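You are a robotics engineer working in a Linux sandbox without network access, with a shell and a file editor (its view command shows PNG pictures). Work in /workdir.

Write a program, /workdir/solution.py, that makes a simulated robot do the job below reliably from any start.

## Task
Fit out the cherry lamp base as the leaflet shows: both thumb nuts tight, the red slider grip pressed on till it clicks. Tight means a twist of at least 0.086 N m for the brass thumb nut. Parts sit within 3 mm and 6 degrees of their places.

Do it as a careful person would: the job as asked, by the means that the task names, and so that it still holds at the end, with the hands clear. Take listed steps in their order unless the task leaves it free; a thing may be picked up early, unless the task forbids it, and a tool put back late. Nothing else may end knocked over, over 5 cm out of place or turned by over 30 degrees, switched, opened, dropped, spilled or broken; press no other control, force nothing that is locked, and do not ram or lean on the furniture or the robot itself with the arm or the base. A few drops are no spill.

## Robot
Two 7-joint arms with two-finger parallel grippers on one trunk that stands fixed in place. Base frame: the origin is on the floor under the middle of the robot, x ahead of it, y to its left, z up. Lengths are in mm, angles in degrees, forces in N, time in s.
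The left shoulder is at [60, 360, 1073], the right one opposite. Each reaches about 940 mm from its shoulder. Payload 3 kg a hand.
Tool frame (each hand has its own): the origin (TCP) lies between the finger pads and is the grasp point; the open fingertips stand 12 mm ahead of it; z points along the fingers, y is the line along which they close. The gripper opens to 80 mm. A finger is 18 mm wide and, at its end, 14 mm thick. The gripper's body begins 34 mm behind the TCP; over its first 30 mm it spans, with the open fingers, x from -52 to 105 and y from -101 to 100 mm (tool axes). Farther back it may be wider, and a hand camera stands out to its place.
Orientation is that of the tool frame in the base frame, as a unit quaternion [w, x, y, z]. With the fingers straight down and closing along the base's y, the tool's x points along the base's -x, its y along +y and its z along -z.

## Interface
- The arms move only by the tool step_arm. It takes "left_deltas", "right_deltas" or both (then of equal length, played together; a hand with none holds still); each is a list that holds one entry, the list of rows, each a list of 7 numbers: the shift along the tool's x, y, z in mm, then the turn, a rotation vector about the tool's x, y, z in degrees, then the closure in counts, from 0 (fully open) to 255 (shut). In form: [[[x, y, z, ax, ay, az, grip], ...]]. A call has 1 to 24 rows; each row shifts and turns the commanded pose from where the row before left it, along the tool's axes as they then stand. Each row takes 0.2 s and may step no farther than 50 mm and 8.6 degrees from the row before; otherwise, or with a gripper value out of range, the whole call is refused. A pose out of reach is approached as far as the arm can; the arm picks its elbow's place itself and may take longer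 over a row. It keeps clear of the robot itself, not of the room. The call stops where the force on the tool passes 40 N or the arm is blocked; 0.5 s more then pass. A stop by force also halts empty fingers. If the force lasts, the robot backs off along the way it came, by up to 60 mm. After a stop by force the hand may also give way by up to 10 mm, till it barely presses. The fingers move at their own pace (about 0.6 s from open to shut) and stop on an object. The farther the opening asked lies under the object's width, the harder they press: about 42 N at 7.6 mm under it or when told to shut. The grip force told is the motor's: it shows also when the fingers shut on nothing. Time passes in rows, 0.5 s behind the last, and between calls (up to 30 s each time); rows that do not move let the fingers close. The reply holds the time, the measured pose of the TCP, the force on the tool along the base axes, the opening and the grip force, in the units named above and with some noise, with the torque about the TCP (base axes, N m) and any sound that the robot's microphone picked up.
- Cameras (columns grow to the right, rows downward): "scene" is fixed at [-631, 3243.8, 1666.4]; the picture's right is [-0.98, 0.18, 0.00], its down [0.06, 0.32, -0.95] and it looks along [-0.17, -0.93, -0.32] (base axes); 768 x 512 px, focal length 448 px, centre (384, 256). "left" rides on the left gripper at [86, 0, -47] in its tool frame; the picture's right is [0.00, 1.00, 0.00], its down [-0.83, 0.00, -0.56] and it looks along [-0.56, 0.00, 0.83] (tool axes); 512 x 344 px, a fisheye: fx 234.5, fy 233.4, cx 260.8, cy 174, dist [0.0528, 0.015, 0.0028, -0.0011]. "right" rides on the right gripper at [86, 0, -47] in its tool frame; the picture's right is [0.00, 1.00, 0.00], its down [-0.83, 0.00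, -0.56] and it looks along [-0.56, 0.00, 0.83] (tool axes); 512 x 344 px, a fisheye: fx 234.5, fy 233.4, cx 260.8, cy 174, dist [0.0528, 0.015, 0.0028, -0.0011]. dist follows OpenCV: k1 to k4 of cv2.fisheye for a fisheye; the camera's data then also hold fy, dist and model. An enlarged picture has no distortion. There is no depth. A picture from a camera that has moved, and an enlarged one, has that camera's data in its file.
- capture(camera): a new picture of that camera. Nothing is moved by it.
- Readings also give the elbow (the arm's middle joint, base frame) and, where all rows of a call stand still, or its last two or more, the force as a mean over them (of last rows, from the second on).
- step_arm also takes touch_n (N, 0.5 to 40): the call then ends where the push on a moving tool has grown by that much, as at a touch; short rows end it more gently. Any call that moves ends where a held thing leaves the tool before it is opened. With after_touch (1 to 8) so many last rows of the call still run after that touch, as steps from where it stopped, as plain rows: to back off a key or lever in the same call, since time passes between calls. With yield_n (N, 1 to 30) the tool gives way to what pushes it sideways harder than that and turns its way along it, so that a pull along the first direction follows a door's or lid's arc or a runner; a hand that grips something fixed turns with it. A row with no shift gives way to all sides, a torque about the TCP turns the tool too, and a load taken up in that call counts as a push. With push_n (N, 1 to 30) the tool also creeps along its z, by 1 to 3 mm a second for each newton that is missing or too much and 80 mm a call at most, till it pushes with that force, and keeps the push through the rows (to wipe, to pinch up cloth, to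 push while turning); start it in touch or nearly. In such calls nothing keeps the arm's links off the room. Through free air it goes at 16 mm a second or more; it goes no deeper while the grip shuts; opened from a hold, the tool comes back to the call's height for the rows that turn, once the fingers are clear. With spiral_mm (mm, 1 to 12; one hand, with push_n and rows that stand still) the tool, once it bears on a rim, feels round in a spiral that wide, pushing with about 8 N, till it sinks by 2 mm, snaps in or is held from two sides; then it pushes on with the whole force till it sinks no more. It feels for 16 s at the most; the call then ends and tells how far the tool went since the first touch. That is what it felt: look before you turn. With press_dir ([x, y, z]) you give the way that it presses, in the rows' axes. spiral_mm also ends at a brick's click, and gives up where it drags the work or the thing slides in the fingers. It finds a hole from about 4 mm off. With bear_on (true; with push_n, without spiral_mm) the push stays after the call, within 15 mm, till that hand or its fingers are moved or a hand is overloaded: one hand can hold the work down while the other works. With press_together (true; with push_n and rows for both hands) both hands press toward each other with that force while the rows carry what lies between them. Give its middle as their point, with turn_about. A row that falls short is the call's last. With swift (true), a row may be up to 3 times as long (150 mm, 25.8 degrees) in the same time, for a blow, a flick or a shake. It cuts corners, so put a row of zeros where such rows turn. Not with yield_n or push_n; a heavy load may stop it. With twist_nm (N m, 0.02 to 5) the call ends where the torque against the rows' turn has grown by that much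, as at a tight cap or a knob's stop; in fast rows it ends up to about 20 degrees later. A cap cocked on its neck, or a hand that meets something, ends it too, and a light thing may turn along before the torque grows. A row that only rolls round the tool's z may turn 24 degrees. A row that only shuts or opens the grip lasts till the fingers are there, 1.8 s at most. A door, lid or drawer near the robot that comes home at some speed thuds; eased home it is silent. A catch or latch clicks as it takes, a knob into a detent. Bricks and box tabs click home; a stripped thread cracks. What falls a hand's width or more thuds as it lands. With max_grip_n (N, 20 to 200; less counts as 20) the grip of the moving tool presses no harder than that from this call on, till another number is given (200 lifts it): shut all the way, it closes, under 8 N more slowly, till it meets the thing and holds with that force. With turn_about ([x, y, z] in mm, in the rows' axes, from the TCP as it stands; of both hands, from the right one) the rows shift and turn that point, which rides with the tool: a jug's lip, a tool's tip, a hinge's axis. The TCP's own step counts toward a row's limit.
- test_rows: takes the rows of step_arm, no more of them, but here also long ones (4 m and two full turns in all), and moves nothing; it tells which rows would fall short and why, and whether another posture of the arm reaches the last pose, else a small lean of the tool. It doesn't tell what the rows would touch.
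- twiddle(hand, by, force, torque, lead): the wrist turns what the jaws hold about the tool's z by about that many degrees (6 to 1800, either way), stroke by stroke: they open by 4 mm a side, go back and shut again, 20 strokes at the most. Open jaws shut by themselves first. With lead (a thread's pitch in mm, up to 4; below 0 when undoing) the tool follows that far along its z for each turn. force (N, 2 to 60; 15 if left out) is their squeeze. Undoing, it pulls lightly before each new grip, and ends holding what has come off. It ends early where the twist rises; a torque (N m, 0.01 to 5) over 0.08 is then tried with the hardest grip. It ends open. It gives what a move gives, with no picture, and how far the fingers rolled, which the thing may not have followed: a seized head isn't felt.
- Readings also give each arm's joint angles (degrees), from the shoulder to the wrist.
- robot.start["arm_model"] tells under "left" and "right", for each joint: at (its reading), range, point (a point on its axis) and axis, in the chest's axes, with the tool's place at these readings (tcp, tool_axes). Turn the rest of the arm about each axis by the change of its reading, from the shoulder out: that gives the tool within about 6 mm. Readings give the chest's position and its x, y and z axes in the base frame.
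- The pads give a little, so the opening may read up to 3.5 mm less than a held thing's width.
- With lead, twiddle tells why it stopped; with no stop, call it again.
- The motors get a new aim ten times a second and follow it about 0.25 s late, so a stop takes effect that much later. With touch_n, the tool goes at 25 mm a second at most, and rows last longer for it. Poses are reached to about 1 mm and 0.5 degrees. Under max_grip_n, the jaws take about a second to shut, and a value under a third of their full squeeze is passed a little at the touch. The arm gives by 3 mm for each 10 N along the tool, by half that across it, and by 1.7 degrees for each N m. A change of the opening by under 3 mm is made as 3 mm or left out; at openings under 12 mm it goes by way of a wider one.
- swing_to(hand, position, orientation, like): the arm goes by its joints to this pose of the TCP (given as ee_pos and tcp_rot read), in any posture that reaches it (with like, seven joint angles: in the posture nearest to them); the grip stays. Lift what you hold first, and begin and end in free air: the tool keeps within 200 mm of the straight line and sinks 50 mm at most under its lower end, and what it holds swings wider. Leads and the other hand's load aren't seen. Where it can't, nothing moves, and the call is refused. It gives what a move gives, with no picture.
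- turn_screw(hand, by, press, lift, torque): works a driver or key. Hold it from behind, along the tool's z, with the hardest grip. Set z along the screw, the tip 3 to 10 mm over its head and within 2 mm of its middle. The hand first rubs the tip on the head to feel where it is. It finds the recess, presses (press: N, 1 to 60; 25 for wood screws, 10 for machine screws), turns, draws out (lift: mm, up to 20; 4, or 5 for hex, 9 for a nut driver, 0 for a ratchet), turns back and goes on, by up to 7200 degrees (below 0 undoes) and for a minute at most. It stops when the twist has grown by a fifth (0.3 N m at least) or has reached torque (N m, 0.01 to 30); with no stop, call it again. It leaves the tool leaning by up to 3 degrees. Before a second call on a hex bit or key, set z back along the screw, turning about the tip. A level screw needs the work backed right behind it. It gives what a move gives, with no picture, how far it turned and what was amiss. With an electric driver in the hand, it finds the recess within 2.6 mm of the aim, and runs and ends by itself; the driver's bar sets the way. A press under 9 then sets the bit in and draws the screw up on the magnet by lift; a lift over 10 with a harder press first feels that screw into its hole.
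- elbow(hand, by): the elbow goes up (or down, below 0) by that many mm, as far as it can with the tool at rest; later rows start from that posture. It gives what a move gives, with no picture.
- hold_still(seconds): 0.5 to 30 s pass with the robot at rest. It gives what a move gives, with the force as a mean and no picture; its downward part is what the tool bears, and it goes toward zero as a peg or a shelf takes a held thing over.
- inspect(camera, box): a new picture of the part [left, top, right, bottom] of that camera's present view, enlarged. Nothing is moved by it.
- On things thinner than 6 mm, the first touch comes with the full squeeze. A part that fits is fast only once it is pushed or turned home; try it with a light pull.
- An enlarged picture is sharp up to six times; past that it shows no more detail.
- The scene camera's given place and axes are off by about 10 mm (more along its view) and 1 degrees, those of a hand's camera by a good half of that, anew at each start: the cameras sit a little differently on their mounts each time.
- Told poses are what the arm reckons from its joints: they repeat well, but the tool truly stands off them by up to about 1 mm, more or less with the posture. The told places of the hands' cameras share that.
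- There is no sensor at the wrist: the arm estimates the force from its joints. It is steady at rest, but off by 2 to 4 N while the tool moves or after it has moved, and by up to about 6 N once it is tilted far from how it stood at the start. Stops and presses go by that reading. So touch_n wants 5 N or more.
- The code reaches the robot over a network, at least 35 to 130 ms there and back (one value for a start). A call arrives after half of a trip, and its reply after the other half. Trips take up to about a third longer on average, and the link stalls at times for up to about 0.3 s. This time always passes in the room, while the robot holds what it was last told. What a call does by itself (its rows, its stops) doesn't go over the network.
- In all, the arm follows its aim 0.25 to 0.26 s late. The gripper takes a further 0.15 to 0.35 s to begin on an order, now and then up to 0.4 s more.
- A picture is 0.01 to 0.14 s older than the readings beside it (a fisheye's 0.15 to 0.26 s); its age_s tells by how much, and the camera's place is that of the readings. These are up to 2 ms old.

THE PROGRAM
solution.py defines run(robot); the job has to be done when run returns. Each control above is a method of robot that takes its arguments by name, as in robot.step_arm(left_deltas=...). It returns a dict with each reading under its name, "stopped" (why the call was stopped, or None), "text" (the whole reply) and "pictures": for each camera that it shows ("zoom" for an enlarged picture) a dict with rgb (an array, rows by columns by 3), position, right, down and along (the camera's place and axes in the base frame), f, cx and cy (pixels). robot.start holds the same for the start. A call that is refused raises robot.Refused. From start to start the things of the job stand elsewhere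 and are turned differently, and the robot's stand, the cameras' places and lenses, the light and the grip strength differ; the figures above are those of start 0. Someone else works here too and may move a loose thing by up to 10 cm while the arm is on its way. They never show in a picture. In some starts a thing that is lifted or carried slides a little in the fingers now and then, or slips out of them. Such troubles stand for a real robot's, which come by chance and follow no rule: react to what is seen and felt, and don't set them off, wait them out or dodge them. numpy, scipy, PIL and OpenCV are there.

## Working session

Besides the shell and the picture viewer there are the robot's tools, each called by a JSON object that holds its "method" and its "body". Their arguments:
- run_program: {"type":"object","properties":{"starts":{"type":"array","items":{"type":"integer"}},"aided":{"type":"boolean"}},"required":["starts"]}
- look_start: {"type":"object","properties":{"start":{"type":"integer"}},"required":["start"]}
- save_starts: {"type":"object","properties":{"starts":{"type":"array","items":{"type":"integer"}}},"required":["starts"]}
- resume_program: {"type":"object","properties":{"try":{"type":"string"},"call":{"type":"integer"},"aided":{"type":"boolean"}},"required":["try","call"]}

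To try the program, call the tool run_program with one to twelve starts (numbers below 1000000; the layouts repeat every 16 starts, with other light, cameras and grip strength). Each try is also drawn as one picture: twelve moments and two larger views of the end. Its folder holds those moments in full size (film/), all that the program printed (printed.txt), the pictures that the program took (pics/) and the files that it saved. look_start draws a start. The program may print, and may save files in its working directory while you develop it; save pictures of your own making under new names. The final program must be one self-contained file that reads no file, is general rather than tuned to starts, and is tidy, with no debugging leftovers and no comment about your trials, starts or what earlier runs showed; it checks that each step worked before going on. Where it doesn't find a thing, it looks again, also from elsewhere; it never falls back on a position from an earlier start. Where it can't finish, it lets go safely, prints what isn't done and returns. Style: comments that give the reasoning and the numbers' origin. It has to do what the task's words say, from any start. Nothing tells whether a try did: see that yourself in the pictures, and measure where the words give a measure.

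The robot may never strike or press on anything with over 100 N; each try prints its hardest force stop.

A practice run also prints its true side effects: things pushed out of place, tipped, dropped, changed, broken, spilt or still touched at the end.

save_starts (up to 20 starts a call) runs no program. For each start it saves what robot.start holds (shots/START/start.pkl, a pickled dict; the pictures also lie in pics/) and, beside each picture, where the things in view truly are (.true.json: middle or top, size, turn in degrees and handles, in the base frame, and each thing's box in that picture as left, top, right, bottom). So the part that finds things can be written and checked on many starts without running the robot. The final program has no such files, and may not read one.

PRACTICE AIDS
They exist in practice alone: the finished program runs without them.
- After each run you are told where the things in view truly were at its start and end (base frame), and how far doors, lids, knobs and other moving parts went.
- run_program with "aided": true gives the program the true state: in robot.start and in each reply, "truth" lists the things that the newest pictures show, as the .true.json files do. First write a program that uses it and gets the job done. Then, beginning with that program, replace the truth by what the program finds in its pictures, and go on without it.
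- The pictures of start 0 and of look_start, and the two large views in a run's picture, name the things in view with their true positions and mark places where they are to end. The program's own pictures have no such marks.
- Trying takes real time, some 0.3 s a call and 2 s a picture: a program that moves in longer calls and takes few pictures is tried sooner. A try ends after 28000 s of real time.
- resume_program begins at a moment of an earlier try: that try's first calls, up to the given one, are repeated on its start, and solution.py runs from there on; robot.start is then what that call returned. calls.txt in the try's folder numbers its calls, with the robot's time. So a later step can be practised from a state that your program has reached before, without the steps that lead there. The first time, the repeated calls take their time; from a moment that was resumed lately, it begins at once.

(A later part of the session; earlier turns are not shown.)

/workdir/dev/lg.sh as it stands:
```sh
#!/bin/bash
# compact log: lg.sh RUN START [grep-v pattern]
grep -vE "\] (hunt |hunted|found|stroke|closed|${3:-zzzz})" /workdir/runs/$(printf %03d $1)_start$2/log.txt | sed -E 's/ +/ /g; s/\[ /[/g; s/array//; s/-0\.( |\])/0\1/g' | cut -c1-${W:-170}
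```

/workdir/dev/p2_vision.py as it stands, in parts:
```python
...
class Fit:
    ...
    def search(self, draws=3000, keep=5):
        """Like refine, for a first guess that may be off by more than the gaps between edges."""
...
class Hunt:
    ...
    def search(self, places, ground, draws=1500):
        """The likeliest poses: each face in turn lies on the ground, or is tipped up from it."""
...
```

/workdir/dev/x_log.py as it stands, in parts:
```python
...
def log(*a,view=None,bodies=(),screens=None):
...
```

```bash
cd /workdir/dev; W=150 ./lg.sh 40 53 | sed -n '/checkpoint slider/,$p'; echo; W=150 ./lg.sh 40 56 | sed -n '/checkpoint dimmer insert/,/checkpoint thumb/p'; echo;  W=150 ./lg.sh 40 61 | sed -n '/checkpoint switch/,/pull 0.0/p'
```

```text
[767 c352] checkpoint slider grip
[767 c352] plan pierced dome right merit 10.7 w 47.2 cost 0.0 at [-2. 0. 21.] leans 12 12 yaws 0 13 clear [12. 8.] elbow [0. 0.] to seat
[774 c356] sight pierced dome 0.54 [0.88 -0.36 0.08 0 0. 0 ] #45
[780 c361] down [-0.3 0.3 0.2] [-0.9, 1.7, 1.7] 0.3 -0.0 0.1
[784 c364] load pierced dome 0.59 [-0.13 -0.04 0.66 0.02 -0.05 0 ] 46.1 w 0.01 -0.25 #46
[787 c366] checkpoint TROUBLE the right arm has no clear way to [886. -192. 873.]
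[799 c376] down [0.4 0.3 0.8] [-1.6, 0.7, 3.6] 0.4 -0.2 0.1 0.4 0.3
[803 c379] plan pierced dome right merit 10.4 w 47.2 cost 0.0 at [-2. 0. 22.] leans 14 14 yaws 0 -17 clear [12. 8.] elbow [0. 0.] to seat
[808 c383] sight pierced dome 0.55 [-0.09 0.34 0.16 0 0. 0. ] #47
[814 c388] down [0. 0.2 0.1] [-3.2, 0.5, 1.1] 0.3 0.6 -0.1
[817 c391] load pierced dome 0.51 [-0.29 -0.05 0.53 0.03 -0.09 0 ] 46.1 w 0.05 -0.62 #48
[826 c397] load pierced dome 0.63 [-0.12 -0.01 0.1 0.02 -0.22 0 ] 46.1 #49
[826 c398] base 0.46 [0.28 0.04 0 0 0. 0.19] #50
[838 c410] down [-0.1 -0.4 0.5] [-0.9, 0.1, 3.1] 0.7 -0.5 -0.2 0.2 -0.2 -0.0 -0.8 -0.4 0.1 -0.1
[843 c415] base 0.44 [2.35 -0.31 0 0 0 0.02] #51
[843 c416] check pierced dome 0.46 [-1.17 0.13 -0.09 -0.3 -1.43 0. ] True #52
[843 c416] checkpoint pierced dome

[330 c236] checkpoint dimmer insert
[330 c236] plan switch plate right merit 10.9 w 61.5 cost 0.0 at [0. 0. 15.] leans 0 0 yaws 0 89 clear [12. 3.] elbow [0. 0.] to seat
[336 c240] sight switch plate 0.67 [-0.32 0.22 0.22 0 -0.01 -0.08] #28
[343 c245] down [-0.2 0 0.2] [0.6, 0.3, 3.0] 0.5 0.8 -0.3
[345 c248] load switch plate 0.66 [0.1 -0.02 0.33 -0.03 -0.11 0.03] 61.8 w -0.0 0.16 #29
[352 c253] load switch plate 0.58 [-0.14 -0.02 -0.02 -0.03 -0.07 0.03] 61.8 #30
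[352 c254] base 0.67 [0.23 -0.06 0 0 0 0.08] #31
[362 c263] down [0.1 0. 10.4] [-0.5, -0.5, 7.4] 0.2 0.3 -0.2 0.1 0.0 0.2 1.4 2.9
[364 c266] load switch plate 0.56 [-0.23 0.05 0.16 0.05 0.11 0.02] 61.8 #32
[370 c273] down [0.6 -0.2 10.9] [0.0, 0.6, 5.2] 0.8 -0.8 0.6 0.1 -0.1 0.4 1.9
[372 c276] load switch plate 0.56 [-0.07 -0.02 0.08 0.01 0.02 -0.02] 61.8 #33
[379 c284] down [0.2 0.6 9.6] [-0.4, -0.7, 6.5] 0.5 -0.3 -0.2 -0.1 -0.1 0.1 0.9 2.1
[381 c287] load switch plate 0.56 [-0.01 0.01 0 -0.01 0.06 0.01] 61.8 #34
[388 c295] down [1.2 0.4 9.3] [1.6, -0.9, 5.0] -0.5 0.1 0.1 0.2 0.1 -0.1 1.0 1.8
[390 c298] load switch plate 0.56 [0.01 0.01 0.1 -0.02 -0.07 0 ] 61.8 #35
[397 c306] down [-0.4 0.1 9.8] [-0.1, -0.9, 7.5] -0.0 -0.3 0.1 -0.2 -0.0 0.3 1.4 2.2
[399 c309] load switch plate 0.56 [-0.01 0 -0.04 -0.01 0.08 -0.02] 61.8 #36
[406 c317] down [0.3 -0.5 10.3] [-0.6, -2.8, 6.3] -0.4 0.4 -0.1 0.2 0.4 0.1 1.4 2.8
[408 c320] load switch plate 0.56 [-0.01 -0.01 0.03 -0.01 -0.04 -0.01] 61.8 #37
[413 c326] down [-0.1 -0.6 12.8] [-0.7, -1.0, 6.5] -0.1 -0.3 -0.3 0.2 0.8 2.3
[416 c329] load switch plate 0.56 [-0.03 0. 0.02 0 -0.04 0 ] 61.8 #38
[422 c336] down [0.5 0.2 11.1] [2.8, 0.8, 6.0] 0.2 -0.0 0.1 -0.4 0.7 0.6 2.1
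[424 c339] load switch plate 0.55 [-0.01 -0.02 -0.01 0. -0.02 -0.03] 61.8 #39
[429 c345] down [-0.1 0.4 12.4] [-1.9, 1.6, 4.4] -1.0 -0.0 0.3 0.4 0.4 1.9
[431 c348] load switch plate 0.56 [0.02 0.02 0.03 0 0.06 0.02] 61.8 #40
[438 c356] down [-0.2 -0.6 10.1] [1.7, -1.1, 5.6] -0.5 -0.6 -0.6 0.5 -0.0 0.4 1.3 2.6
[440 c359] load switch plate 0.57 [0.01 -0.04 -0.08 0.02 0.05 -0.03] 61.8 #41
[445 c365] down [0. -0.3 12.9] [-0.9, 0.5, 6.1] -0.2 -0.4 -0.1 0.5 0.9 2.4
[448 c368] load switch plate 0.56 [-0.03 0.03 0.17 0.02 -0.05 0.01] 61.8 #42
[448 c368] checkpoint TROUBLE the switch plate does not go into its place
[461 c378] down [0.2 0. 1. ] [-0.9, 1.7, 4.3] 0.4 0.2 -0.0 0.3 -0.1
[467 c381] plan switch plate right merit 10.9 w 61.5 cost 0.0 at [0. 0. 15.] leans 0 0 yaws 0 -91 clear [12. 3.] elbow [0. 0.] to seat
[470 c385] sight switch plate 0.67 [1.03 -0.16 0.28 0 -0.01 0.21] #43
[476 c390] down [-0.5 -0.1 0.4] [1.4, -0.3, 2.2] 0.0 0.3 0.2
[479 c393] load switch plate 0.64 [-0.06 -0.07 0.4 -0.04 -0.1 -0.14] 61.8 w 0.0 -0.08 #44
[487 c398] load switch plate 0.56 [0.03 0.02 0.03 0.04 0.12 0.04] 61.8 #45
[487 c399] base 0.65 [-0.1 0.26 0. 0. 0. -0.06] #46
[496 c408] down [0 0 9.8] [0.7, -1.1, 4.6] 0.4 -0.0 0.1 -0.2 -0.1 0.4 1.0 2.3
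[498 c411] load switch plate 0.62 [0.07 0.04 0.02 0 -0.15 -0.02] 61.8 #47
[509 c424] down [0.3 -0.3 0.3] [1.0, -0.9, 0.0] 0.2 -0.2 -0.2 -0.1 0.0 0.2 0.2 0.4 0.6 0.5 0.0 0.1
[515 c429] base 0.64 [0.13 0.06 0. 0. 0 0 ] #48
[515 c430] check switch plate 0.63 [0.88 0.52 0.41 -0.05 -0.23 -0.04] True #49
[515 c430] checkpoint switch plate
[515 c430] plan thumb nut right merit 14.4 w 15.8 cost 0.0 at [0. 0. 13.] leans 0 0 yaws -45 59 clear [12. 12.] elbow [0. 0.] to seat
[521 c434] sight thumb nut 0.58 [0.63 0.02 0.05 0 0 0 ] #50
[527 c439] down [0 -0.2 -0.5] [1.3, 0.7, 3.2] -0.3 0.1 0.6
[530 c442] load thumb nut 0.85 [0.1 -0.07 0.1 0. 0. 0. ] 14.8 w 0.01 0.31 #51
[537 c447] load thumb nut 0.89 [0.01 -0.03 -0.03 0.01 0.04 0 ] 14.8 #52
[537 c448] base 0.65 [-0.24 -0.63 0. 0. 0. 0.08] #53
[544 c454] down [0 0.5 2.6] [-1.1, -0.7, 5.4] 0.6 -0.1 0.4 1.1
[550 c456] pull 3.3 [0.6, -0.8, 1.4]
[552 c459] load thumb nut 0.68 [0.02 -0.02 2.62 0. 1.42 0 ] 14.8 #54
[560 c463] down [0.4 0.2 5. ] [0.4, -0.6, 10.0] 0.5 0.6 2.1 3.5
[566 c465] pull 3.6 [-0.3, 0.7, 1.6]
[568 c468] load thumb nut 0.72 [0. -0.03 0.01 0.01 1.59 0. ] 14.8 #55
[576 c472] down [0.7 -0.2 4.8] [-1.8, -1.3, 9.6] 0.2 0.5 1.8 3.3
[582 c474] pull 3.5 [2.0, -0.9, 1.5]
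[584 c477] load thumb nut 0.71 [0. -0.01 0.02 0.01 0.54 0. ] 14.8 #56
[591 c481] down [0.3 -0.1 4.8] [-2.7, -0.4, 10.1] 1.2 0.3 1.8 3.3
[597 c483] pull 3.5 [-0.2, 0.9, 1.5]
[600 c486] load thumb nut 0.74 [0 -0.01 0.01 0. 0.29 0 ] 14.8 #57
[607 c490] down [0.6 -0.4 4.8] [1.0, -1.1, 8.2] 1.6 0.4 1.8 3.3
[613 c492] pull 3.8 [0.6, -0.9, 1.9]
[615 c495] load thumb nut 0.71 [0. 0 0. 0. 0.37 0. ] 14.8 #58
[621 c498] down [0.7 -1.5 5. ] [1.1, -1.7, 5.3] 1.8 0.7 2.0
[628 c500] pull 4.7 [0.7, 0.0, 1.8]
[630 c503] load thumb nut 0.71 [0. 0 0. 0. 0.16 0. ] 14.8 #59
[637 c507] down [-0.1 -1. 4. ] [-0.9, -2.2, 7.0] 1.4 1.1 1.0 2.5
[643 c509] pull 0.0 [-0.2, 1.6, -6.8]
[660 c515] down [-0.9 0.2 -0.1] [1.1, -0.6, 3.5] 0.2 -0.1 0.4
[709 c516] twiddle 720.0 None [-1.6 -1.5 18.4] 1260
[758 c517] twiddle 720.0 None [-1.7 -1.1 17.9] 540
[794 c518] twiddle 420.0 None [-1.9 -1.2 17.6] 120
[809 c519] twiddle 64.0 the twist at the wrist rose to the torque asked for [-2. -1.3 17.5] 56
[821 c520] twiddle 2.0 the twist at the wrist rose to the torque asked for [-2.2 -1.1 17.5] 54
[829 c527] base 0.65 [0.06 0.87 0. 0. 0. 0.77] #60
[829 c528] check thumb nut 0.7 [0.06 -0.18 0.69 0.23 0.27 0 ] True #61
[829 c528] checkpoint thumb nut

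[320 c298] checkpoint switch plate
[320 c298] plan thumb nut left merit 14.4 w 15.8 cost 0.0 at [0. 0. 13.] leans 0 0 yaws 75 107 clear [12. 12.] elbow [0. 0.] to seat
[328 c303] sight thumb nut 0.62 [-0.07 1.22 0.05 0. 0 0. ] #34
[334 c308] down [0. 0. 0.1] [-0.7, -1.4, 0.3] 0.0 0.4 -0.1
[337 c311] load thumb nut 0.79 [0.45 -0.15 0.92 0. 0.01 0. ] 14.6 w -0.09 1.84 #35
[342 c316] load thumb nut 0.87 [-0.02 0.02 0.1 0 -0.33 0. ] 14.6 #36
[342 c317] base 0.49 [-0.88 -0.67 0.01 0. 0 0.04] #37
[349 c323] down [0.3 0.1 0.6] [-1.0, 0.3, 2.3] -0.3 0.1 0.4 0.2
[355 c325] pull 3.4 [-1.4, -1.1, -0.9]
[357 c328] load thumb nut 0.23 [0.02 0.04 3.72 -0.02 0.73 0. ] 15.0 #38
[357 c328] checkpoint TROUBLE the thumb nut does not sit in the fingers as it should
[370 c338] down [0.3 0 1.3] [-1.6, 0.2, 3.0] -0.0 -0.0 0.3 0.2 -0.0
[374 c341] plan thumb nut left merit 14.2 w 15.8 cost 0.0 at [0. 0. 13.] leans 0 0 yaws 45 77 clear [12. 12.] elbow [0. 0.] to seat
[377 c345] sight thumb nut 0.65 [5.92 5.82 0.11 0. 0. 0 ] #39
[377 c345] plan thumb nut left merit 14.0 w 15.8 cost 0.0 at [0. 0. 13.] leans 0 0 yaws 45 77 clear [8. 12.] elbow [0. 0.] to seat
[380 c349] sight thumb nut 0.66 [-0.02 -0.24 0.03 0. 0. 0 ] #40
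[386 c354] down [0.2 0.2 0 ] [-1.9, -0.7, 2.0] 0.5 -0.0 0.4
[388 c357] load thumb nut 0.82 [0.47 -0.13 0.96 0.01 0.02 0. ] 15.3 w -0.1 1.85 #41
[394 c362] load thumb nut 0.88 [-0.01 0. 0.1 -0.01 -0.2 0 ] 15.3 #42
[394 c363] base 0.58 [0.33 -0.42 0. 0. 0. 0.14] #43
[401 c369] down [0.1 0.5 1.7] [-3.0, 2.8, 2.8] -0.0 0.2 -0.4 0.3
[407 c371] pull 0.0 [3.5, -0.4, -4.0]
```

```bash
cd /workdir/runs; python - <<'E'
import glob,re
import numpy as np
for f in sorted(glob.glob('03[6-9]_*/log.txt')+glob.glob('040_*/log.txt')):
    L=open(f).read().splitlines(); on=False; out=[]; chk={}; part=None; res={}
    for l in L:
        m=re.search(r'\] plan (\w+ \w+) .* w ([\d.]+) .*leans (\d+) (\d+) yaws (-?\d+) (-?\d+)',l)
        if m: part=m[1]; on=False; w=m[2]; lean=m[4]
        if '] base' in l and part and not on: on=True; res.setdefault(part,[]).append(f'|w{w} l{lean}')
        m=re.match(r'\[\d+ c\d+\] down \[(.*?)\]',l)
        if on and m: res[part].append(m[1].split()[2])
        if 'TROUBLE' in l: on=False; part=None
        m=re.search(r'\] check (\w+ \w+) [\d.]+ \[(.*?)\]',l)
        if m: chk[m[1]]=np.array(m[2].split(),float)[[0,1,5]].round(1); part=None; on=False
    print(f[:11],'ins',chk.get('dimmer insert'),'plate',chk.get('switch plate'),*res.get('switch plate',[]), '   L',len(res.get('pocket liner',[]))-1,'M',len(res.get('dimmer module',[]))-1,'I',len(res.get('dimmer insert',[]))-1,'D',len(res.get('pierced dome',[]))-1)
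E
```

```text
036_start0/ ins [0.5 0.4 0.2] plate [ 0.4 -0.1  0.2] |w61.5 l0 0.4    L 1 M 1 I 1 D 1
036_start1/ ins [ 0.  -0.3 -0.1] plate [0.6 0.5 0.2] |w61.5 l0 9.9 12.5 0.8    L 1 M 2 I 1 D -1
036_start4/ ins [ 0.2  0.1 -0. ] plate [-0.9  0.  -0.2] |w61.5 l0 9.9 0.4    L 2 M 2 I 1 D -1
037_start1/ ins [ 0. -0.  0.] plate [-0.8  0.5 -0. ] |w61.5 l0 9.2 0.4    L 1 M 1 I 1 D 1
037_start4/ ins None plate None    L 1 M -1 I -1 D -1
037_start8/ ins None plate None    L 1 M 1 I -1 D -1
038_start34 ins None plate None    L 1 M -1 I -1 D -1
038_start37 ins [ 0.7 -0.1  0.1] plate [ 0.8  0.3 -0.2] |w61.5 l0 0.3    L 1 M 1 I 1 D 1
038_start39 ins [0.1 0.4 0.2] plate None    L 1 M 1 I 1 D 1
038_start41 ins [-0.1 -0.3  0.2] plate [-0.1  0.3  0.3] |w61.5 l0 0.3    L 2 M 1 I 1 D 1
038_start43 ins [ 0.3  0.4 -0.5] plate [-0.2 -0.2 -0.2] |w61.5 l0 0.4    L 1 M 13 I 1 D -1
038_start44 ins [-0.7 -0.2  0.1] plate None |w61.5 l0 14.9 15.2 15.1 15.1 14. 13.8 13.9 13.9 13.4 14.1 13.9    L 1 M 1 I 1 D -1
038_start45 ins [-0.3 -0.3  0.2] plate [0.5 0.6 0.2] |w61.5 l0 9.8 0.2    L 1 M 1 I 1 D 1
038_start46 ins [-0.4 -0.4 -0.1] plate [-0.5  0.6 -0. ] |w61.5 l0 0.2    L 1 M 1 I 1 D 1
038_start47 ins [0.1 0.2 0.2] plate [-0.7  0.4  0.3] |w61.5 l0 9.4 10.6 0.4    L 1 M 1 I 1 D -1
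039_start34 ins [-0.7  0.5  0.2] plate [-0.2  0.8  0.1] |w61.5 l0 7.7 9.9 12. 8.2 9.2 12.2 13. |w61.5 l0 9.4 9.6 9.5 9.2 0.2    L 1 M 1 I 1 D 1
039_start43 ins [ 0.3 -1.4 -0.1] plate [-0.3 -0.9 -0.1] |w61.5 l0 10.9 10.8 11. 12.3 0.6    L 1 M 1 I 10 D 1
039_start44 ins [-0.2  0.6 -0.1] plate [-0.1  0.3 -0. ] |w61.5 l0 0.8    L 1 M 1 I 1 D 1
039_start47 ins [-0.2 -0.2  0. ] plate [-0.4  0.1  0.2] |w61.5 l0 0.5    L 1 M 1 I 1 D 1
039_start48 ins [ 0.5 -0.2  0.3] plate [1.1 0.6 0.3] |w61.5 l0 9.7 9.9 0.6    L 1 M 1 I 1 D 1
039_start49 ins [-0.3  0.3  0.2] plate [-0.8  1.1 -0. ] |w61.5 l0 9.9 12.5 9.5 9.4 0.4    L 1 M 1 I 2 D 1
039_start51 ins [ 0.2  0.5 -0.2] plate [ 0.3 -0.2  0.1] |w61.5 l0 0.7    L 1 M 1 I 1 D 1
039_start52 ins [-0.1  0.2 -0. ] plate [-0.7 -0.   0.1] |w61.5 l0 0.4    L 1 M 1 I 1 D 1
040_start53 ins [ 0.5  0.1 -0.2] plate [0.6 0.  0.2] |w61.5 l0 0.4    L 1 M 1 I 1 D 1
040_start54 ins [1.  0.5 0. ] plate [0.8 0.3 0.2] |w61.5 l0 11.3 10.7 11. 11.4 10.9 13.5 0.6    L 1 M 1 I 3 D 1
040_start55 ins [ 0.3  0.5 -0.5] plate [ 0.2  0.4 -0.3] |w61.5 l0 9.9 10.4 0.7    L 1 M 1 I 1 D 1
040_start56 ins [ 0.7 -1.1 -0.1] plate [ 0.9  0.5 -0. ] |w61.5 l0 10.4 10.9 9.6 9.3 9.8 10.3 12.8 11.1 12.4 10.1 12.9 |w61.5 l0 9.8 0.3    L 1 M 1 I 1 D 1
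040_start57 ins [-0.1 -0.6 -0. ] plate [ 1.1 -0.   0. ] |w61.5 l0 9.8 0.2    L 2 M 1 I 1 D -1
040_start58 ins [ 0.5 -0.2 -0. ] plate [ 0.3 -0.2 -0.1] |w61.5 l0 0.2    L 1 M 1 I 1 D 1
040_start59 ins [-0.5  0.5 -0. ] plate [-0.8  0.1 -0.1] |w61.5 l0 0.3    L 1 M 1 I 2 D 1
040_start60 ins [-0.4 -0.1 -0. ] plate [0.4 0.4 0.2] |w61.5 l0 1.4    L 1 M 1 I 1 D 1
040_start61 ins [-1.  -0.6 -0.3] plate [-1.2  0.1  0. ] |w61.5 l0 11. 10.1 10.3 10.2 10.7 13. 0.8    L 1 M 1 I 1 D 1
040_start62 ins [-0.5  0.  -0.1] plate [ 0.5 -0.4  0.2] |w61.5 l0 0.3    L 1 M 1 I 1 D 1
```

```bash
cd /workdir/dev; cat sub.py; cat p2_vision.py
```

```text
def sub(f,a,b,c=1):
    s=open(f).read(); assert a in s,(f,a); open(f,'w').write(s.replace(a,b,c))
def between(f,a,b,new):
    s=open(f).read(); i=s.index(a); j=s.index(b,i+1) if b else len(s); open(f,'w').write(s[:i]+new+s[j:])

# ------------------------------------------------------------------------------ pictures

BINS = 12       # edge directions that the coarse searches tell apart


class View:
    """A picture of a hand's camera. Its pose follows the arm's latest calibration."""

    def __init__(self, picture, arm, opening):
        self.data, self.arm, self.rgb = picture, arm, picture["rgb"]
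        u, _, vt = np.linalg.svd(np.column_stack([picture[k] for k in ("right", "down", "along")]))
        self.told = frame(picture["position"], u @ vt)
        self.opening = opening
        # In the logarithm an edge is as strong in shadow as in light; 12 damps the darkest grain.
        self.log = cv2.GaussianBlur(np.log(self.rgb.astype(np.float32) + 12), (0, 0), 0.8)

    @property
    def pose(self):
        return self.told @ self.arm.camera_error

    @property
    def tool(self):
        return self.told @ inv(self.arm.camera_mount)

    def fingers(self):
        return Body(finger_shape(self.opening), self.tool)

    def pixels(self, seen):
        """Column and row of points given in the camera's frame."""
        x, y, z = seen[..., 0], seen[..., 1], seen[..., 2]
        data = self.data
        if "dist" in data:
            radius = np.hypot(x, y) + 1e-9
            angle = np.arctan2(radius, z)
            scale = angle * np.polyval([*data["dist"][::-1], 1], angle ** 2) / radius
        else:
            scale = 1 / np.maximum(z, 1e-3)
        return np.stack([data["f"] * scale * x + data["cx"],
                         data.get("fy", data["f"]) * scale * y + data["cy"]], -1) - 0.5

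    def project(self, points):
        return self.pixels(apply(inv(self.pose), points))

    def inside(self, pixels, border=3):
        size = np.array(self.rgb.shape[1::-1])
        return ((pixels > border) & (pixels < size - 1 - border)).all(-1)

    def sees(self, points, bodies):
        eye = self.pose[:3, 3]
        seen = self.inside(self.project(points)) & ~self.fingers().hides(points, eye, 0.7)
        for body in bodies:
            seen &= ~body.hides(points, eye)
        return seen

    def sample(self, image, pixels):
        table = pixels.reshape(-1, pixels.shape[-2], 2).astype(np.float32)
        values = cv2.remap(image, table, None, cv2.INTER_LINEAR, borderMode=cv2.BORDER_REPLICATE)
        return values.reshape(*pixels.shape[:-1], -1)

    def colours(self, points, bodies):
        points = points[self.sees(points, bodies)]
        return self.sample(self.log, self.project(points)[None])[0] if len(points) else np.zeros((0, 3))

    def crossings(self, pieces, reach):
        """For each piece (in pixels): its normal, and the offset and weight of the edges across it."""
        along = pieces[:, -1] - pieces[:, 0]
        along /= norm(along, axis=1, keepdims=True) + 1e-9
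        normal = np.c_[-along[:, 1], along[:, 0]]
        steps = np.arange(-max(reach, 10) - 2, max(reach, 10) + 3)
        profile = self.sample(self.log, pieces[:, :, None] + steps[:, None] * normal[:, None, None]).mean(1)
        slope = norm(profile[:, 2:] - profile[:, :-2], axis=-1) / 2
        before, here, after = slope[:, :-2], slope[:, 1:-1], slope[:, 2:]
        offset = steps[2:-2] + 0.5 * (before - after) / np.minimum(before - 2 * here + after, -1e-9)
        # An edge counts once it stands out of the grain around it, and no more for being harsh.
        grain = np.maximum(3.5 * np.percentile(slope, 35, axis=1, keepdims=True), 0.01)
        peak = (here >= before) & (here > after) & (abs(steps[2:-2]) <= reach)
        return normal, np.where(peak, offset, 0), peak * here ** 2 / (here ** 2 + grain ** 2)


def edge_field(log, floor=0.02):
    """Sharp edges as vectors of doubled angle, about 1 long; soft shadows give next to nothing."""
    fine = log - cv2.GaussianBlur(log, (0, 0), 3)
    gx, gy = (cv2.Sobel(fine, cv2.CV_32F, *order, scale=1 / 8) for order in ((1, 0), (0, 1)))
    xx, yy, xy = (cv2.GaussianBlur(cv2.transform(p, np.ones((1, 3))), (0, 0), 0.7)
                  for p in (gx * gx, gy * gy, gx * gy))
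    total = xx + yy
    level = total + floor ** 2 + 0.7 * cv2.GaussianBlur(total, (0, 0), 2.5)
    return np.dstack([xx - yy, 2 * xy]) / level[..., None] * 1.4


def direction_maps(field):
    angles = np.arange(BINS) * 2 * np.pi / BINS
    return [field[..., 0] * np.float32(np.cos(a)) + field[..., 1] * np.float32(np.sin(a)) for a in angles]


def direction_bin(along):
    return np.round((np.arctan2(along[..., 1], along[..., 0]) / np.pi + 0.5) * BINS).astype(int) % BINS


class Fit:
    """Moves one unknown pose, or a few, till the wire models lie on the pictures' edges.

    `free` pairs each body to be fitted with the spread of its pose (x, y, z and three turns,
    in its own axes). `others` only hide edges. With `camera`, the spread of the camera's
    error, that is fitted too, and the fingers in `finger_views` serve as a known target.
    """

    def __init__(self, views, free, others=(), camera=None, finger_views=()):
        self.views, self.finger_views = list(views), list(finger_views)
        self.bodies = [body for body, _ in free]
        self.screens = self.bodies + list(others)
        self.arm = None if camera is None else (self.views + self.finger_views)[0].arm
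        self.origins = [body.pose for body in self.bodies] + ([self.arm.camera_error] if self.arm else [])
        self.spread = np.array([spread for _, spread in free] + ([camera] if self.arm else []), float)
        self.state = np.zeros(self.spread.shape)      # in spreads, from the origins
        self.support = np.zeros(len(self.bodies) + 1)
        self.evidence = np.zeros(len(self.bodies) + 1)      # pieces borne out beyond chance

    def put(self, state):
        self.state = state
        poses = [origin @ nudge(six) for origin, six in zip(self.origins, state * self.spread)]
        for body, pose in zip(self.bodies, poses):
            body.pose = pose
        if self.arm:
            self.arm.camera_error = poses[-1]

    def visible(self):
        """Yields view, body's number (-1 for the fingers), body and its pieces that show."""
        for view in self.views:
            for number, body in enumerate(self.bodies):
                pieces = body.edges(view.pose[:3, 3])
                pieces = pieces[view.sees(apply(body.pose, pieces[:, ::2]), self.screens).all(1)]
                if len(pieces):
                    yield view, number, body, pieces
        for view in self.finger_views:
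            body = view.fingers()
            pieces = np.array(body.shape.pieces)
            pieces = pieces[view.inside(view.project(apply(body.pose, pieces))).all(1)]
            if len(pieces):
                yield view, -1, body, pieces

    def linear(self, view, number, body, points):
        """The points in the camera's frame, and how they move with each unknown."""
        to_camera = inv(view.pose) @ body.pose
        seen = apply(to_camera, points)
        rates = np.zeros((*self.spread.shape, *seen.shape))

        def twists(p):
            return np.array([np.broadcast_to(e, p.shape) for e in np.eye(3)]
                            + [np.radians(np.cross(e, p)) for e in np.eye(3)])
        if number >= 0:
            rates[number] = twists(points) @ to_camera[:3, :3].T
        if self.arm:
            rates[-1] = -twists(seen)
        return seen, (rates * self.spread[..., None, None]).reshape(-1, *seen.shape)

    def step(self, reach):
        """One round: look `reach` pixels across each piece, then narrow in on the edges found."""
        rates, offsets, weights, owners = [], [], [], []
        for view, number, body, pieces in self.visible():
            normal, offset, weight = view.crossings(view.project(apply(body.pose, pieces)), reach)
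            seen, moves = self.linear(view, number, body, pieces[:, 2])
            rates.append(((view.pixels(seen + 0.01 * moves) - view.pixels(seen)) * normal).sum(-1).T * 100)
            offsets.append(offset)
            weights.append(weight)
            owners += [number] * len(pieces)
        if not rates:
            self.support[:] = 0
            return
        rate, offset, weight = (np.concatenate(a) for a in (rates, offsets, weights))
        rows, change = np.arange(len(rate)), np.zeros(rate.shape[1])
        for width in np.geomspace(max(reach / 2.5, 1.3), max(reach / 6, 1.0), 6):
            likely = weight * np.exp(-0.5 * ((offset - (rate @ change)[:, None]) / width) ** 2)
            best = likely.argmax(1)
            # Neighbouring pieces share their errors, so each counts as good to two widths only.
            trust = likely[rows, best] / (2 * width) ** 2
            change = np.linalg.solve(rate.T @ (trust[:, None] * rate) + np.eye(len(change)),
                                     rate.T @ (trust * offset[rows, best]) - self.state.ravel())
        self.put(self.state + change.reshape(self.state.shape))
        for number in range(-1, len(self.bodies)):
            mine = likely[rows, best][np.equal(owners, number)]
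            self.support[number] = mine.sum() / (len(mine) + 2)
            self.evidence[number] = (mine - 0.25).sum()

    def refine(self, reach=8):
        """Returns the share of the first body's edges (else the fingers') that the pictures bear out."""
        while reach > 4:
            self.step(int(reach))
            reach *= 0.6
        self.step(4)
        self.step(3)
        return self.support[0]

    def search(self, draws=3000, keep=5):
        """Like refine, for a first guess that may be off by more than the gaps between edges."""
        random = np.random.default_rng(0)
        start = self.state
        trials = random.normal(size=(draws, self.state.size)) * random.uniform(0.2, 1.2, (draws, 1))
        looks, widest = [], 0
        for view, number, body, pieces in self.visible():
            seen, moves = self.linear(view, number, body, pieces[:, 2])
            ends = view.project(apply(body.pose, pieces[:, ::4]))
            wander = norm(np.median(norm(view.pixels(seen + moves) - view.pixels(seen), axis=-1), axis=1))
            shrink = max(1.0, wander / 10)      # the search runs where a spread is 10 pixels at most
            small = cv2.resize(view.log, None, fx=1 / shrink, fy=1 / shrink, interpolation=cv2.INTER_AREA)
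            maps = np.array([cv2.GaussianBlur(cv2.dilate(m, np.ones((3, 3))), (0, 0), 1)
                             for m in direction_maps(edge_field(small))])
            looks.append((view, seen, moves, direction_bin(ends[:, 1] - ends[:, 0]), maps, shrink))
            widest = max(widest, shrink)

        def score(trials):
            total = -0.1 * (trials ** 2).sum(1)
            for view, seen, moves, bins, maps, shrink in looks:
                cells = ((view.pixels(seen + np.tensordot(trials, moves, 1)) + 0.5) / shrink).astype(int)
                total += maps[bins, cells[..., 1].clip(0, maps.shape[1] - 1),
                              cells[..., 0].clip(0, maps.shape[2] - 1)].sum(1)
            return total
        leaders = trials[np.argsort(-score(trials))[:keep * 4]]
        for size in (0.3, 0.2, 0.1, 0.05):
            near = leaders[:, None] + size * random.normal(size=(len(leaders), 60, leaders.shape[1]))
            near[:, 0] = leaders
            scores = score(near.reshape(-1, leaders.shape[1])).reshape(len(leaders), -1)
            leaders = near[np.arange(len(leaders)), scores.argmax(1)]
        results = []
        for trial in [0 * leaders[0], *leaders[np.argsort(-scores.max(1))[:keep]]]:
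            self.put(start + trial.reshape(start.shape))
            support = self.refine(max(6, 2.5 * widest))
            results.append((support - 0.003 * (self.state ** 2).sum(), self.state))
        self.put(max(results, key=lambda result: result[0])[1])
        return self.refine(4)


class Plan:
    """A level grid on which pictures are laid at any height, as if seen from straight above."""

    COARSE = 8      # the projection is worked out for every eighth cell and interpolated

    def __init__(self, pose, x_range, y_range, cell):
        self.cell = cell
        self.pose = pose @ frame((x_range[0], y_range[0], 0))
        self.size = tuple(int((b - a) / cell / self.COARSE + 1) * self.COARSE for a, b in (x_range, y_range))
        self.cache = {}

    def place(self, column, row, z):
        return apply(self.pose, np.stack(np.broadcast_arrays(column * self.cell, row * self.cell, z), -1))

    def lay(self, view, z, screens=()):
        """The picture's logarithm on the grid at height z, and where it is valid."""
        column, row = np.meshgrid(*(np.arange(0, n, self.COARSE) + (self.COARSE - 1) / 2 for n in self.size))
        points = self.place(column, row, z)
        pixels = view.project(points)
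        valid = view.inside(pixels, 8) & ~view.fingers().hides(points, view.pose[:3, 3], 4)
        for body in screens:
            valid &= ~body.hides(points, view.pose[:3, 3])
        table = cv2.resize(pixels.clip(-999, 1999).astype(np.float32), self.size)
        return (cv2.remap(view.log, table, None, cv2.INTER_LINEAR, borderMode=cv2.BORDER_REPLICATE),
                cv2.resize(valid.astype(np.float32), self.size) > 0.9)

    def maps(self, views, z, screens):
        """Edges at height z, averaged over the views: those of other heights don't line up."""
        if z not in self.cache:
            total, count = np.zeros((*self.size[::-1], 2), np.float32), np.full(self.size[::-1], 0.3, np.float32)
            for view in views:
                image, valid = self.lay(view, z, screens)
                if valid.any():
                    x, y, w, h = cv2.boundingRect(valid.astype(np.uint8))
                    part = np.s_[y:y + h, x:x + w]
                    total[part] += edge_field(image[part]) * valid[part][..., None]
                    count += valid
            self.cache[z] = cv2.GaussianBlur(total / count[..., None], (0, 0), 0.8)
        return direction_maps(self.cache[z])

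    def matches(self, views, shape, z, yaws, count, screens=()):
        """The likeliest poses of a shape that stands level with its origin at height z."""
        pieces = np.array(shape.pieces)
        pieces = pieces[(np.ptp(pieces[..., 2], axis=1) < 0.1)
                        & ~shape.hides(pieces[:, 2], np.array([0, 0, 1e4]))]
        levels = np.round((pieces[:, 2, 2] + z) / 2).astype(int) * 2
        pad = int(norm(pieces[:, 2, :2], axis=1).max() / self.cell) + 2
        maps = {level: [cv2.copyMakeBorder(m, *[pad] * 4, cv2.BORDER_CONSTANT)
                        for m in self.maps(views, level, screens)] for level in set(levels)}
        width, height = self.size
        best, best_yaw = np.full((height, width), -1, np.float32), np.zeros((height, width), np.float32)
        for yaw in yaws:
            turned = pieces @ turn((0, 0, yaw)).T
            cells = np.round(turned[:, 2, :2] / self.cell).astype(int) + pad
            score = np.zeros_like(best)
            for (x, y), way, level in zip(cells, direction_bin(turned[:, -1] - turned[:, 0]), levels):
                score += maps[level][way][y:y + height, x:x + width]
            best_yaw[score > best] = yaw
            best = np.maximum(best, score)
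        found = []
        for _ in range(count):
            row, column = np.unravel_index(best.argmax(), best.shape)
            pose = self.pose @ flat(column * self.cell, row * self.cell, z, best_yaw[row, column])
            found.append((float(best[row, column]) / len(pieces), pose))
            cv2.circle(best, (int(column), int(row)), max(4, pad // 3), -1, -1)
        return found


class Hunt:
    """Finds a shape that may lie any way up, from the edges that the known bodies don't account for."""

    FACES = ((0, 0, 0),) * 4 + ((90, 0, 0), (-90, 0, 0), (0, 90, 0), (0, -90, 0), (180, 0, 0), (180, 0, 0))

    def __init__(self, views, shape, known):
        self.shape, self.looks = shape, []
        self.points = np.array(shape.pieces)[:, 2]
        self.middle = (self.points.min(0) + self.points.max(0)) / 2
        self.random = np.random.default_rng(0)
        for view in views:
            unknown = np.ones(view.log.shape[:2], np.float32)
            for body in known:
                pieces = apply(body.pose, body.edges(view.pose[:3, 3]))
                if not len(pieces):
                    continue
                ends = view.project(pieces[view.sees(pieces[:, ::2], known).all(1)][:, ::4])
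                cv2.polylines(unknown, list((1.22 * ends - 0.22 * ends[:, ::-1]).round().astype(np.int32)), False, 0, 4)
            small, unknown = (cv2.resize(image, None, fx=0.5, fy=0.5, interpolation=cv2.INTER_AREA)
                              for image in (view.log, unknown))
            maps = np.array([cv2.GaussianBlur(cv2.dilate(m, np.ones((3, 3))), (0, 0), 1.2)
                             for m in direction_maps(edge_field(small) * unknown[..., None])])
            self.looks.append((view, np.pad(maps, ((0, 0), (1, 1), (1, 1)))))

    def scores(self, axes, places):
        """How well the shape, turned to `axes`, meets the edges with its middle at each of the places."""
        total = np.zeros(len(places))
        for view, maps in self.looks:
            eye = (view.pose[:3, 3] - places.mean(0)) @ axes + self.middle
            pieces = self.shape.edges(eye)
            pieces = pieces[~self.shape.hides(pieces[:, 2], eye)]
            pieces = (pieces[np.linspace(0, len(pieces) - 1, 32).astype(int)] - self.middle) @ axes.T
            ends = view.project(pieces[:, ::4] + places.mean(0))
            seen = apply(inv(view.pose), places)[:, None] + pieces[:, 2] @ view.pose[:3, :3]
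            cells = (view.pixels(seen.astype(np.float32)) / 2 + 1.25).astype(int)
            total += maps[direction_bin(ends[:, 1] - ends[:, 0]), cells[..., 1].clip(0, maps.shape[1] - 1),
                          cells[..., 0].clip(0, maps.shape[2] - 1)].mean(1)
        return total / len(self.looks)

    def best(self, axes, places):
        scores = self.scores(axes, places)
        return scores.max(), axes, places[scores.argmax()]

    def search(self, places, ground, draws=1500):
        """The likeliest poses: each face in turn lies on the ground, or is tipped up from it."""
        random, leaders = self.random, []
        for draw in range(draws):
            tipped = random.normal(size=3) * (1, 1, 0) * random.choice((0, 10, 20))
            axes = turn(tipped) @ turn((0, 0, random.uniform(0, 360))) @ turn(self.FACES[draw % len(self.FACES)])
            points = (self.points[::len(self.points) // 60 + 1] - self.middle) @ axes.T
            rest = (ground(places[:, None] + points) - points[:, 2]).max(1)
            leaders.append(self.best(axes, np.c_[places[:, :2], rest]))
        around = np.array(list(product((-1, 0, 1), repeat=3)))
        for keep, size in ((120, 3.0), (60, 2.0), (30, 1.5), (20, 1.0), (12, 0.7)):
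            leaders = sorted(leaders, key=lambda leader: -leader[0])[:keep]
            for i in list(range(keep)) * 12:
                _, axes, place = leaders[i]
                trial = self.best(turn(random.normal(size=3) * 2 * size) @ axes, place + size * around)
                leaders[i] = max(leaders[i], trial, key=lambda leader: leader[0])
        return [frame(place - axes @ self.middle, axes) for _, axes, place in leaders]

    def turned_over(self, pose):
        """The pose, and those in which the shape is turned over on the spot."""
        return [pose @ frame(self.middle, turn(face)) @ frame(-self.middle) for face in set(self.FACES)]


def stereo(first, second):
    """Points on the things that two pictures, taken a step apart, both show."""
    focal, width, height = 260.0, 720, 420
    step = second.pose[:3, 3] - first.pose[:3, 3]
    across = step / norm(step)
    down = np.cross(first.pose[:3, 2], across)
    down /= norm(down)
    axes = np.column_stack([across, down, np.cross(across, down)])
    column, row = np.meshgrid(np.arange(width) - width / 2, np.arange(height) - height / 2)
    rays = np.dstack([column / focal, row / focal, 1 + 0 * row]) @ axes.T
    images, valid = [], []
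    for view in (first, second):
        eye = view.pose[:3, 3]
        far = eye + 500 * cv2.resize(rays, None, fx=1 / 4, fy=1 / 4)
        pixels = view.project(far)
        fine = view.log - cv2.GaussianBlur(view.log, (0, 0), 4)     # drops the arm's moving shadow
        fine += 1.5 * (fine - fine.mean(2, keepdims=True))          # some things differ in hue only
        image = cv2.remap(fine, cv2.resize(pixels.astype(np.float32), (width, height)), None, cv2.INTER_LINEAR)
        shows = view.inside(pixels, 6) & ~view.fingers().hides(far, eye, 5)
        valid.append(cv2.resize(shows.astype(np.float32), (width, height)) > 0.99)
        images.append((128 + 100 * np.tanh(image * valid[-1][..., None] / 0.15)).astype(np.uint8))
    matcher = cv2.StereoSGBM_create(minDisparity=16, numDisparities=96, blockSize=5, P1=600, P2=3600,
                                    disp12MaxDiff=1, preFilterCap=40, uniquenessRatio=15,
                                    speckleWindowSize=30, speckleRange=1, mode=cv2.STEREO_SGBM_MODE_HH)
    shift = matcher.compute(*images).astype(np.float32) / 16
    # Only where both pictures show the same edge across the step is the depth really measured.
    table = np.dstack([column + width / 2 - shift, row + height / 2]).astype(np.float32)
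    a, b = (cv2.Sobel(image, cv2.CV_32F, 1, 0) for image in images)
    b = cv2.remap(b, table, None, cv2.INTER_LINEAR)
    ab, aa, bb = (cv2.GaussianBlur(p.sum(2), (0, 0), 1.5) for p in (a * b, a * a, b * b))
    good = (shift > 17) & valid[0] & (2 * ab > 0.8 * (aa + bb + 2 * np.median(aa[valid[0]])))
    good &= cv2.remap(valid[1].astype(np.uint8), table, None, cv2.INTER_NEAREST) > 0
    return first.pose[:3, 3] + rays[good] * (focal * norm(step) / shift[good, None])
```

```bash
cd /workdir/dev; cat lib.py t_hunt0.py x_hunt.py t10.py; grep -n "hunt" ../runs/040_start57/log.txt | head -5; ls ../runs/*/hunt*.pkl | wc -l; df -h /workdir | tail -1
```

```text
import pickle,numpy as np,sys,cv2,glob,subprocess
sys.path.insert(0,'/workdir/dev')
from mont import mont
src=''.join(open('/workdir/dev/'+f).read()+'\n' for f in ('p1_shapes.py','p2_vision.py','p3_arm.py','p4_room.py','p5_survey.py','p6_plan.py','p7_job.py','x_log.py'))
__name__='sol'
exec(compile(src,'sol','exec'),globals())
class R: start=None
def overlay(view,bodies,screens=None):
    im=np.ascontiguousarray((255*(view.rgb[...,::-1]/255)**0.7).astype(np.uint8))
    for b in bodies:
        p=apply(b.pose,b.edges(view.pose[:3,3])); p=p[view.sees(p[:,::2],bodies if screens is None else screens).all(1)]
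        for q in view.project(p): cv2.polylines(im,[(q[1:4]*16).astype(np.int32)],False,(0,255,0),1,cv2.LINE_AA,4)
    return im[::-1,::-1]
class A: pass
def lv(run,n):
    f=glob.glob(f'/workdir/runs/{run:03d}_*/o{n:03d}_*.pkl')[0]; d=pickle.load(open(f,'rb'))
    a=A(); a.camera_error=d['error']; a.camera_mount=d['mount']
    return View(d['data'],a,d['opening']),d
log=lambda *a,**k:print(*a)
from lib import *
def load(path):
    class U(pickle.Unpickler):
        def persistent_load(self,p): return None if p[0]=='robot' else globals().get(p[1])
    return U(open(path,'rb')).load()
if sys.argv[0].endswith('t_hunt0.py'):
    sv,views,part,truth=load('/workdir/runs/035_start1/drop1.pkl')
    print(truth)

_look_round=Survey.look_round
def _lr(self,place):
    views=_look_round(self,place)
    LOG['h']=LOG.get('h',0)+1
    with open(f"hunt{LOG['h']}.pkl",'wb') as f: _P(f).dump((self,views,place))
    return views
Survey.look_round=_lr
from t_hunt0 import *
sv,views,place=load(sys.argv[1])
for old,new in zip(sv.parts,kit()):
    keep={k:getattr(old,k) for k in ('pose','done','misses','left_at')}; old.__dict__.update(new.__dict__); old.__dict__.update(keep)
sv.base.shape=base_shape(); sv.look_round=lambda p:views
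part=[p for p in sv.parts if not p.done][0]
sv.hunt.__func__.__globals__['log']=lambda *a,**k:print(*a) if a[0]!='hunted' else None
print(sv.hunt(part,place)[0])
80:[595 c351] hunt thumb nut 0.54 59 [ 785.23 -129.09  794.47   -0.16   -0.09   31.83] 0 False True
81:[595 c351] hunt thumb nut 0.54 59 [ 785.34 -129.24  794.45   -1.34   -0.5    30.47] 1 False True
82:[595 c351] hunt thumb nut 0.53 59 [ 785.27 -129.33  794.47   -1.8    -0.23   19.4 ] 2 False True
83:[595 c351] hunt thumb nut 0.54 59 [ 785.38 -129.02  794.46    1.57    0.09 -147.76] 1 False True
84:[595 c351] hunt thumb nut 0.53 58 [ 785.26 -129.34  794.47   -1.8    -0.12   19.05] 2 False True
350
/dev/vda        252G   35G   48G  43% /
```

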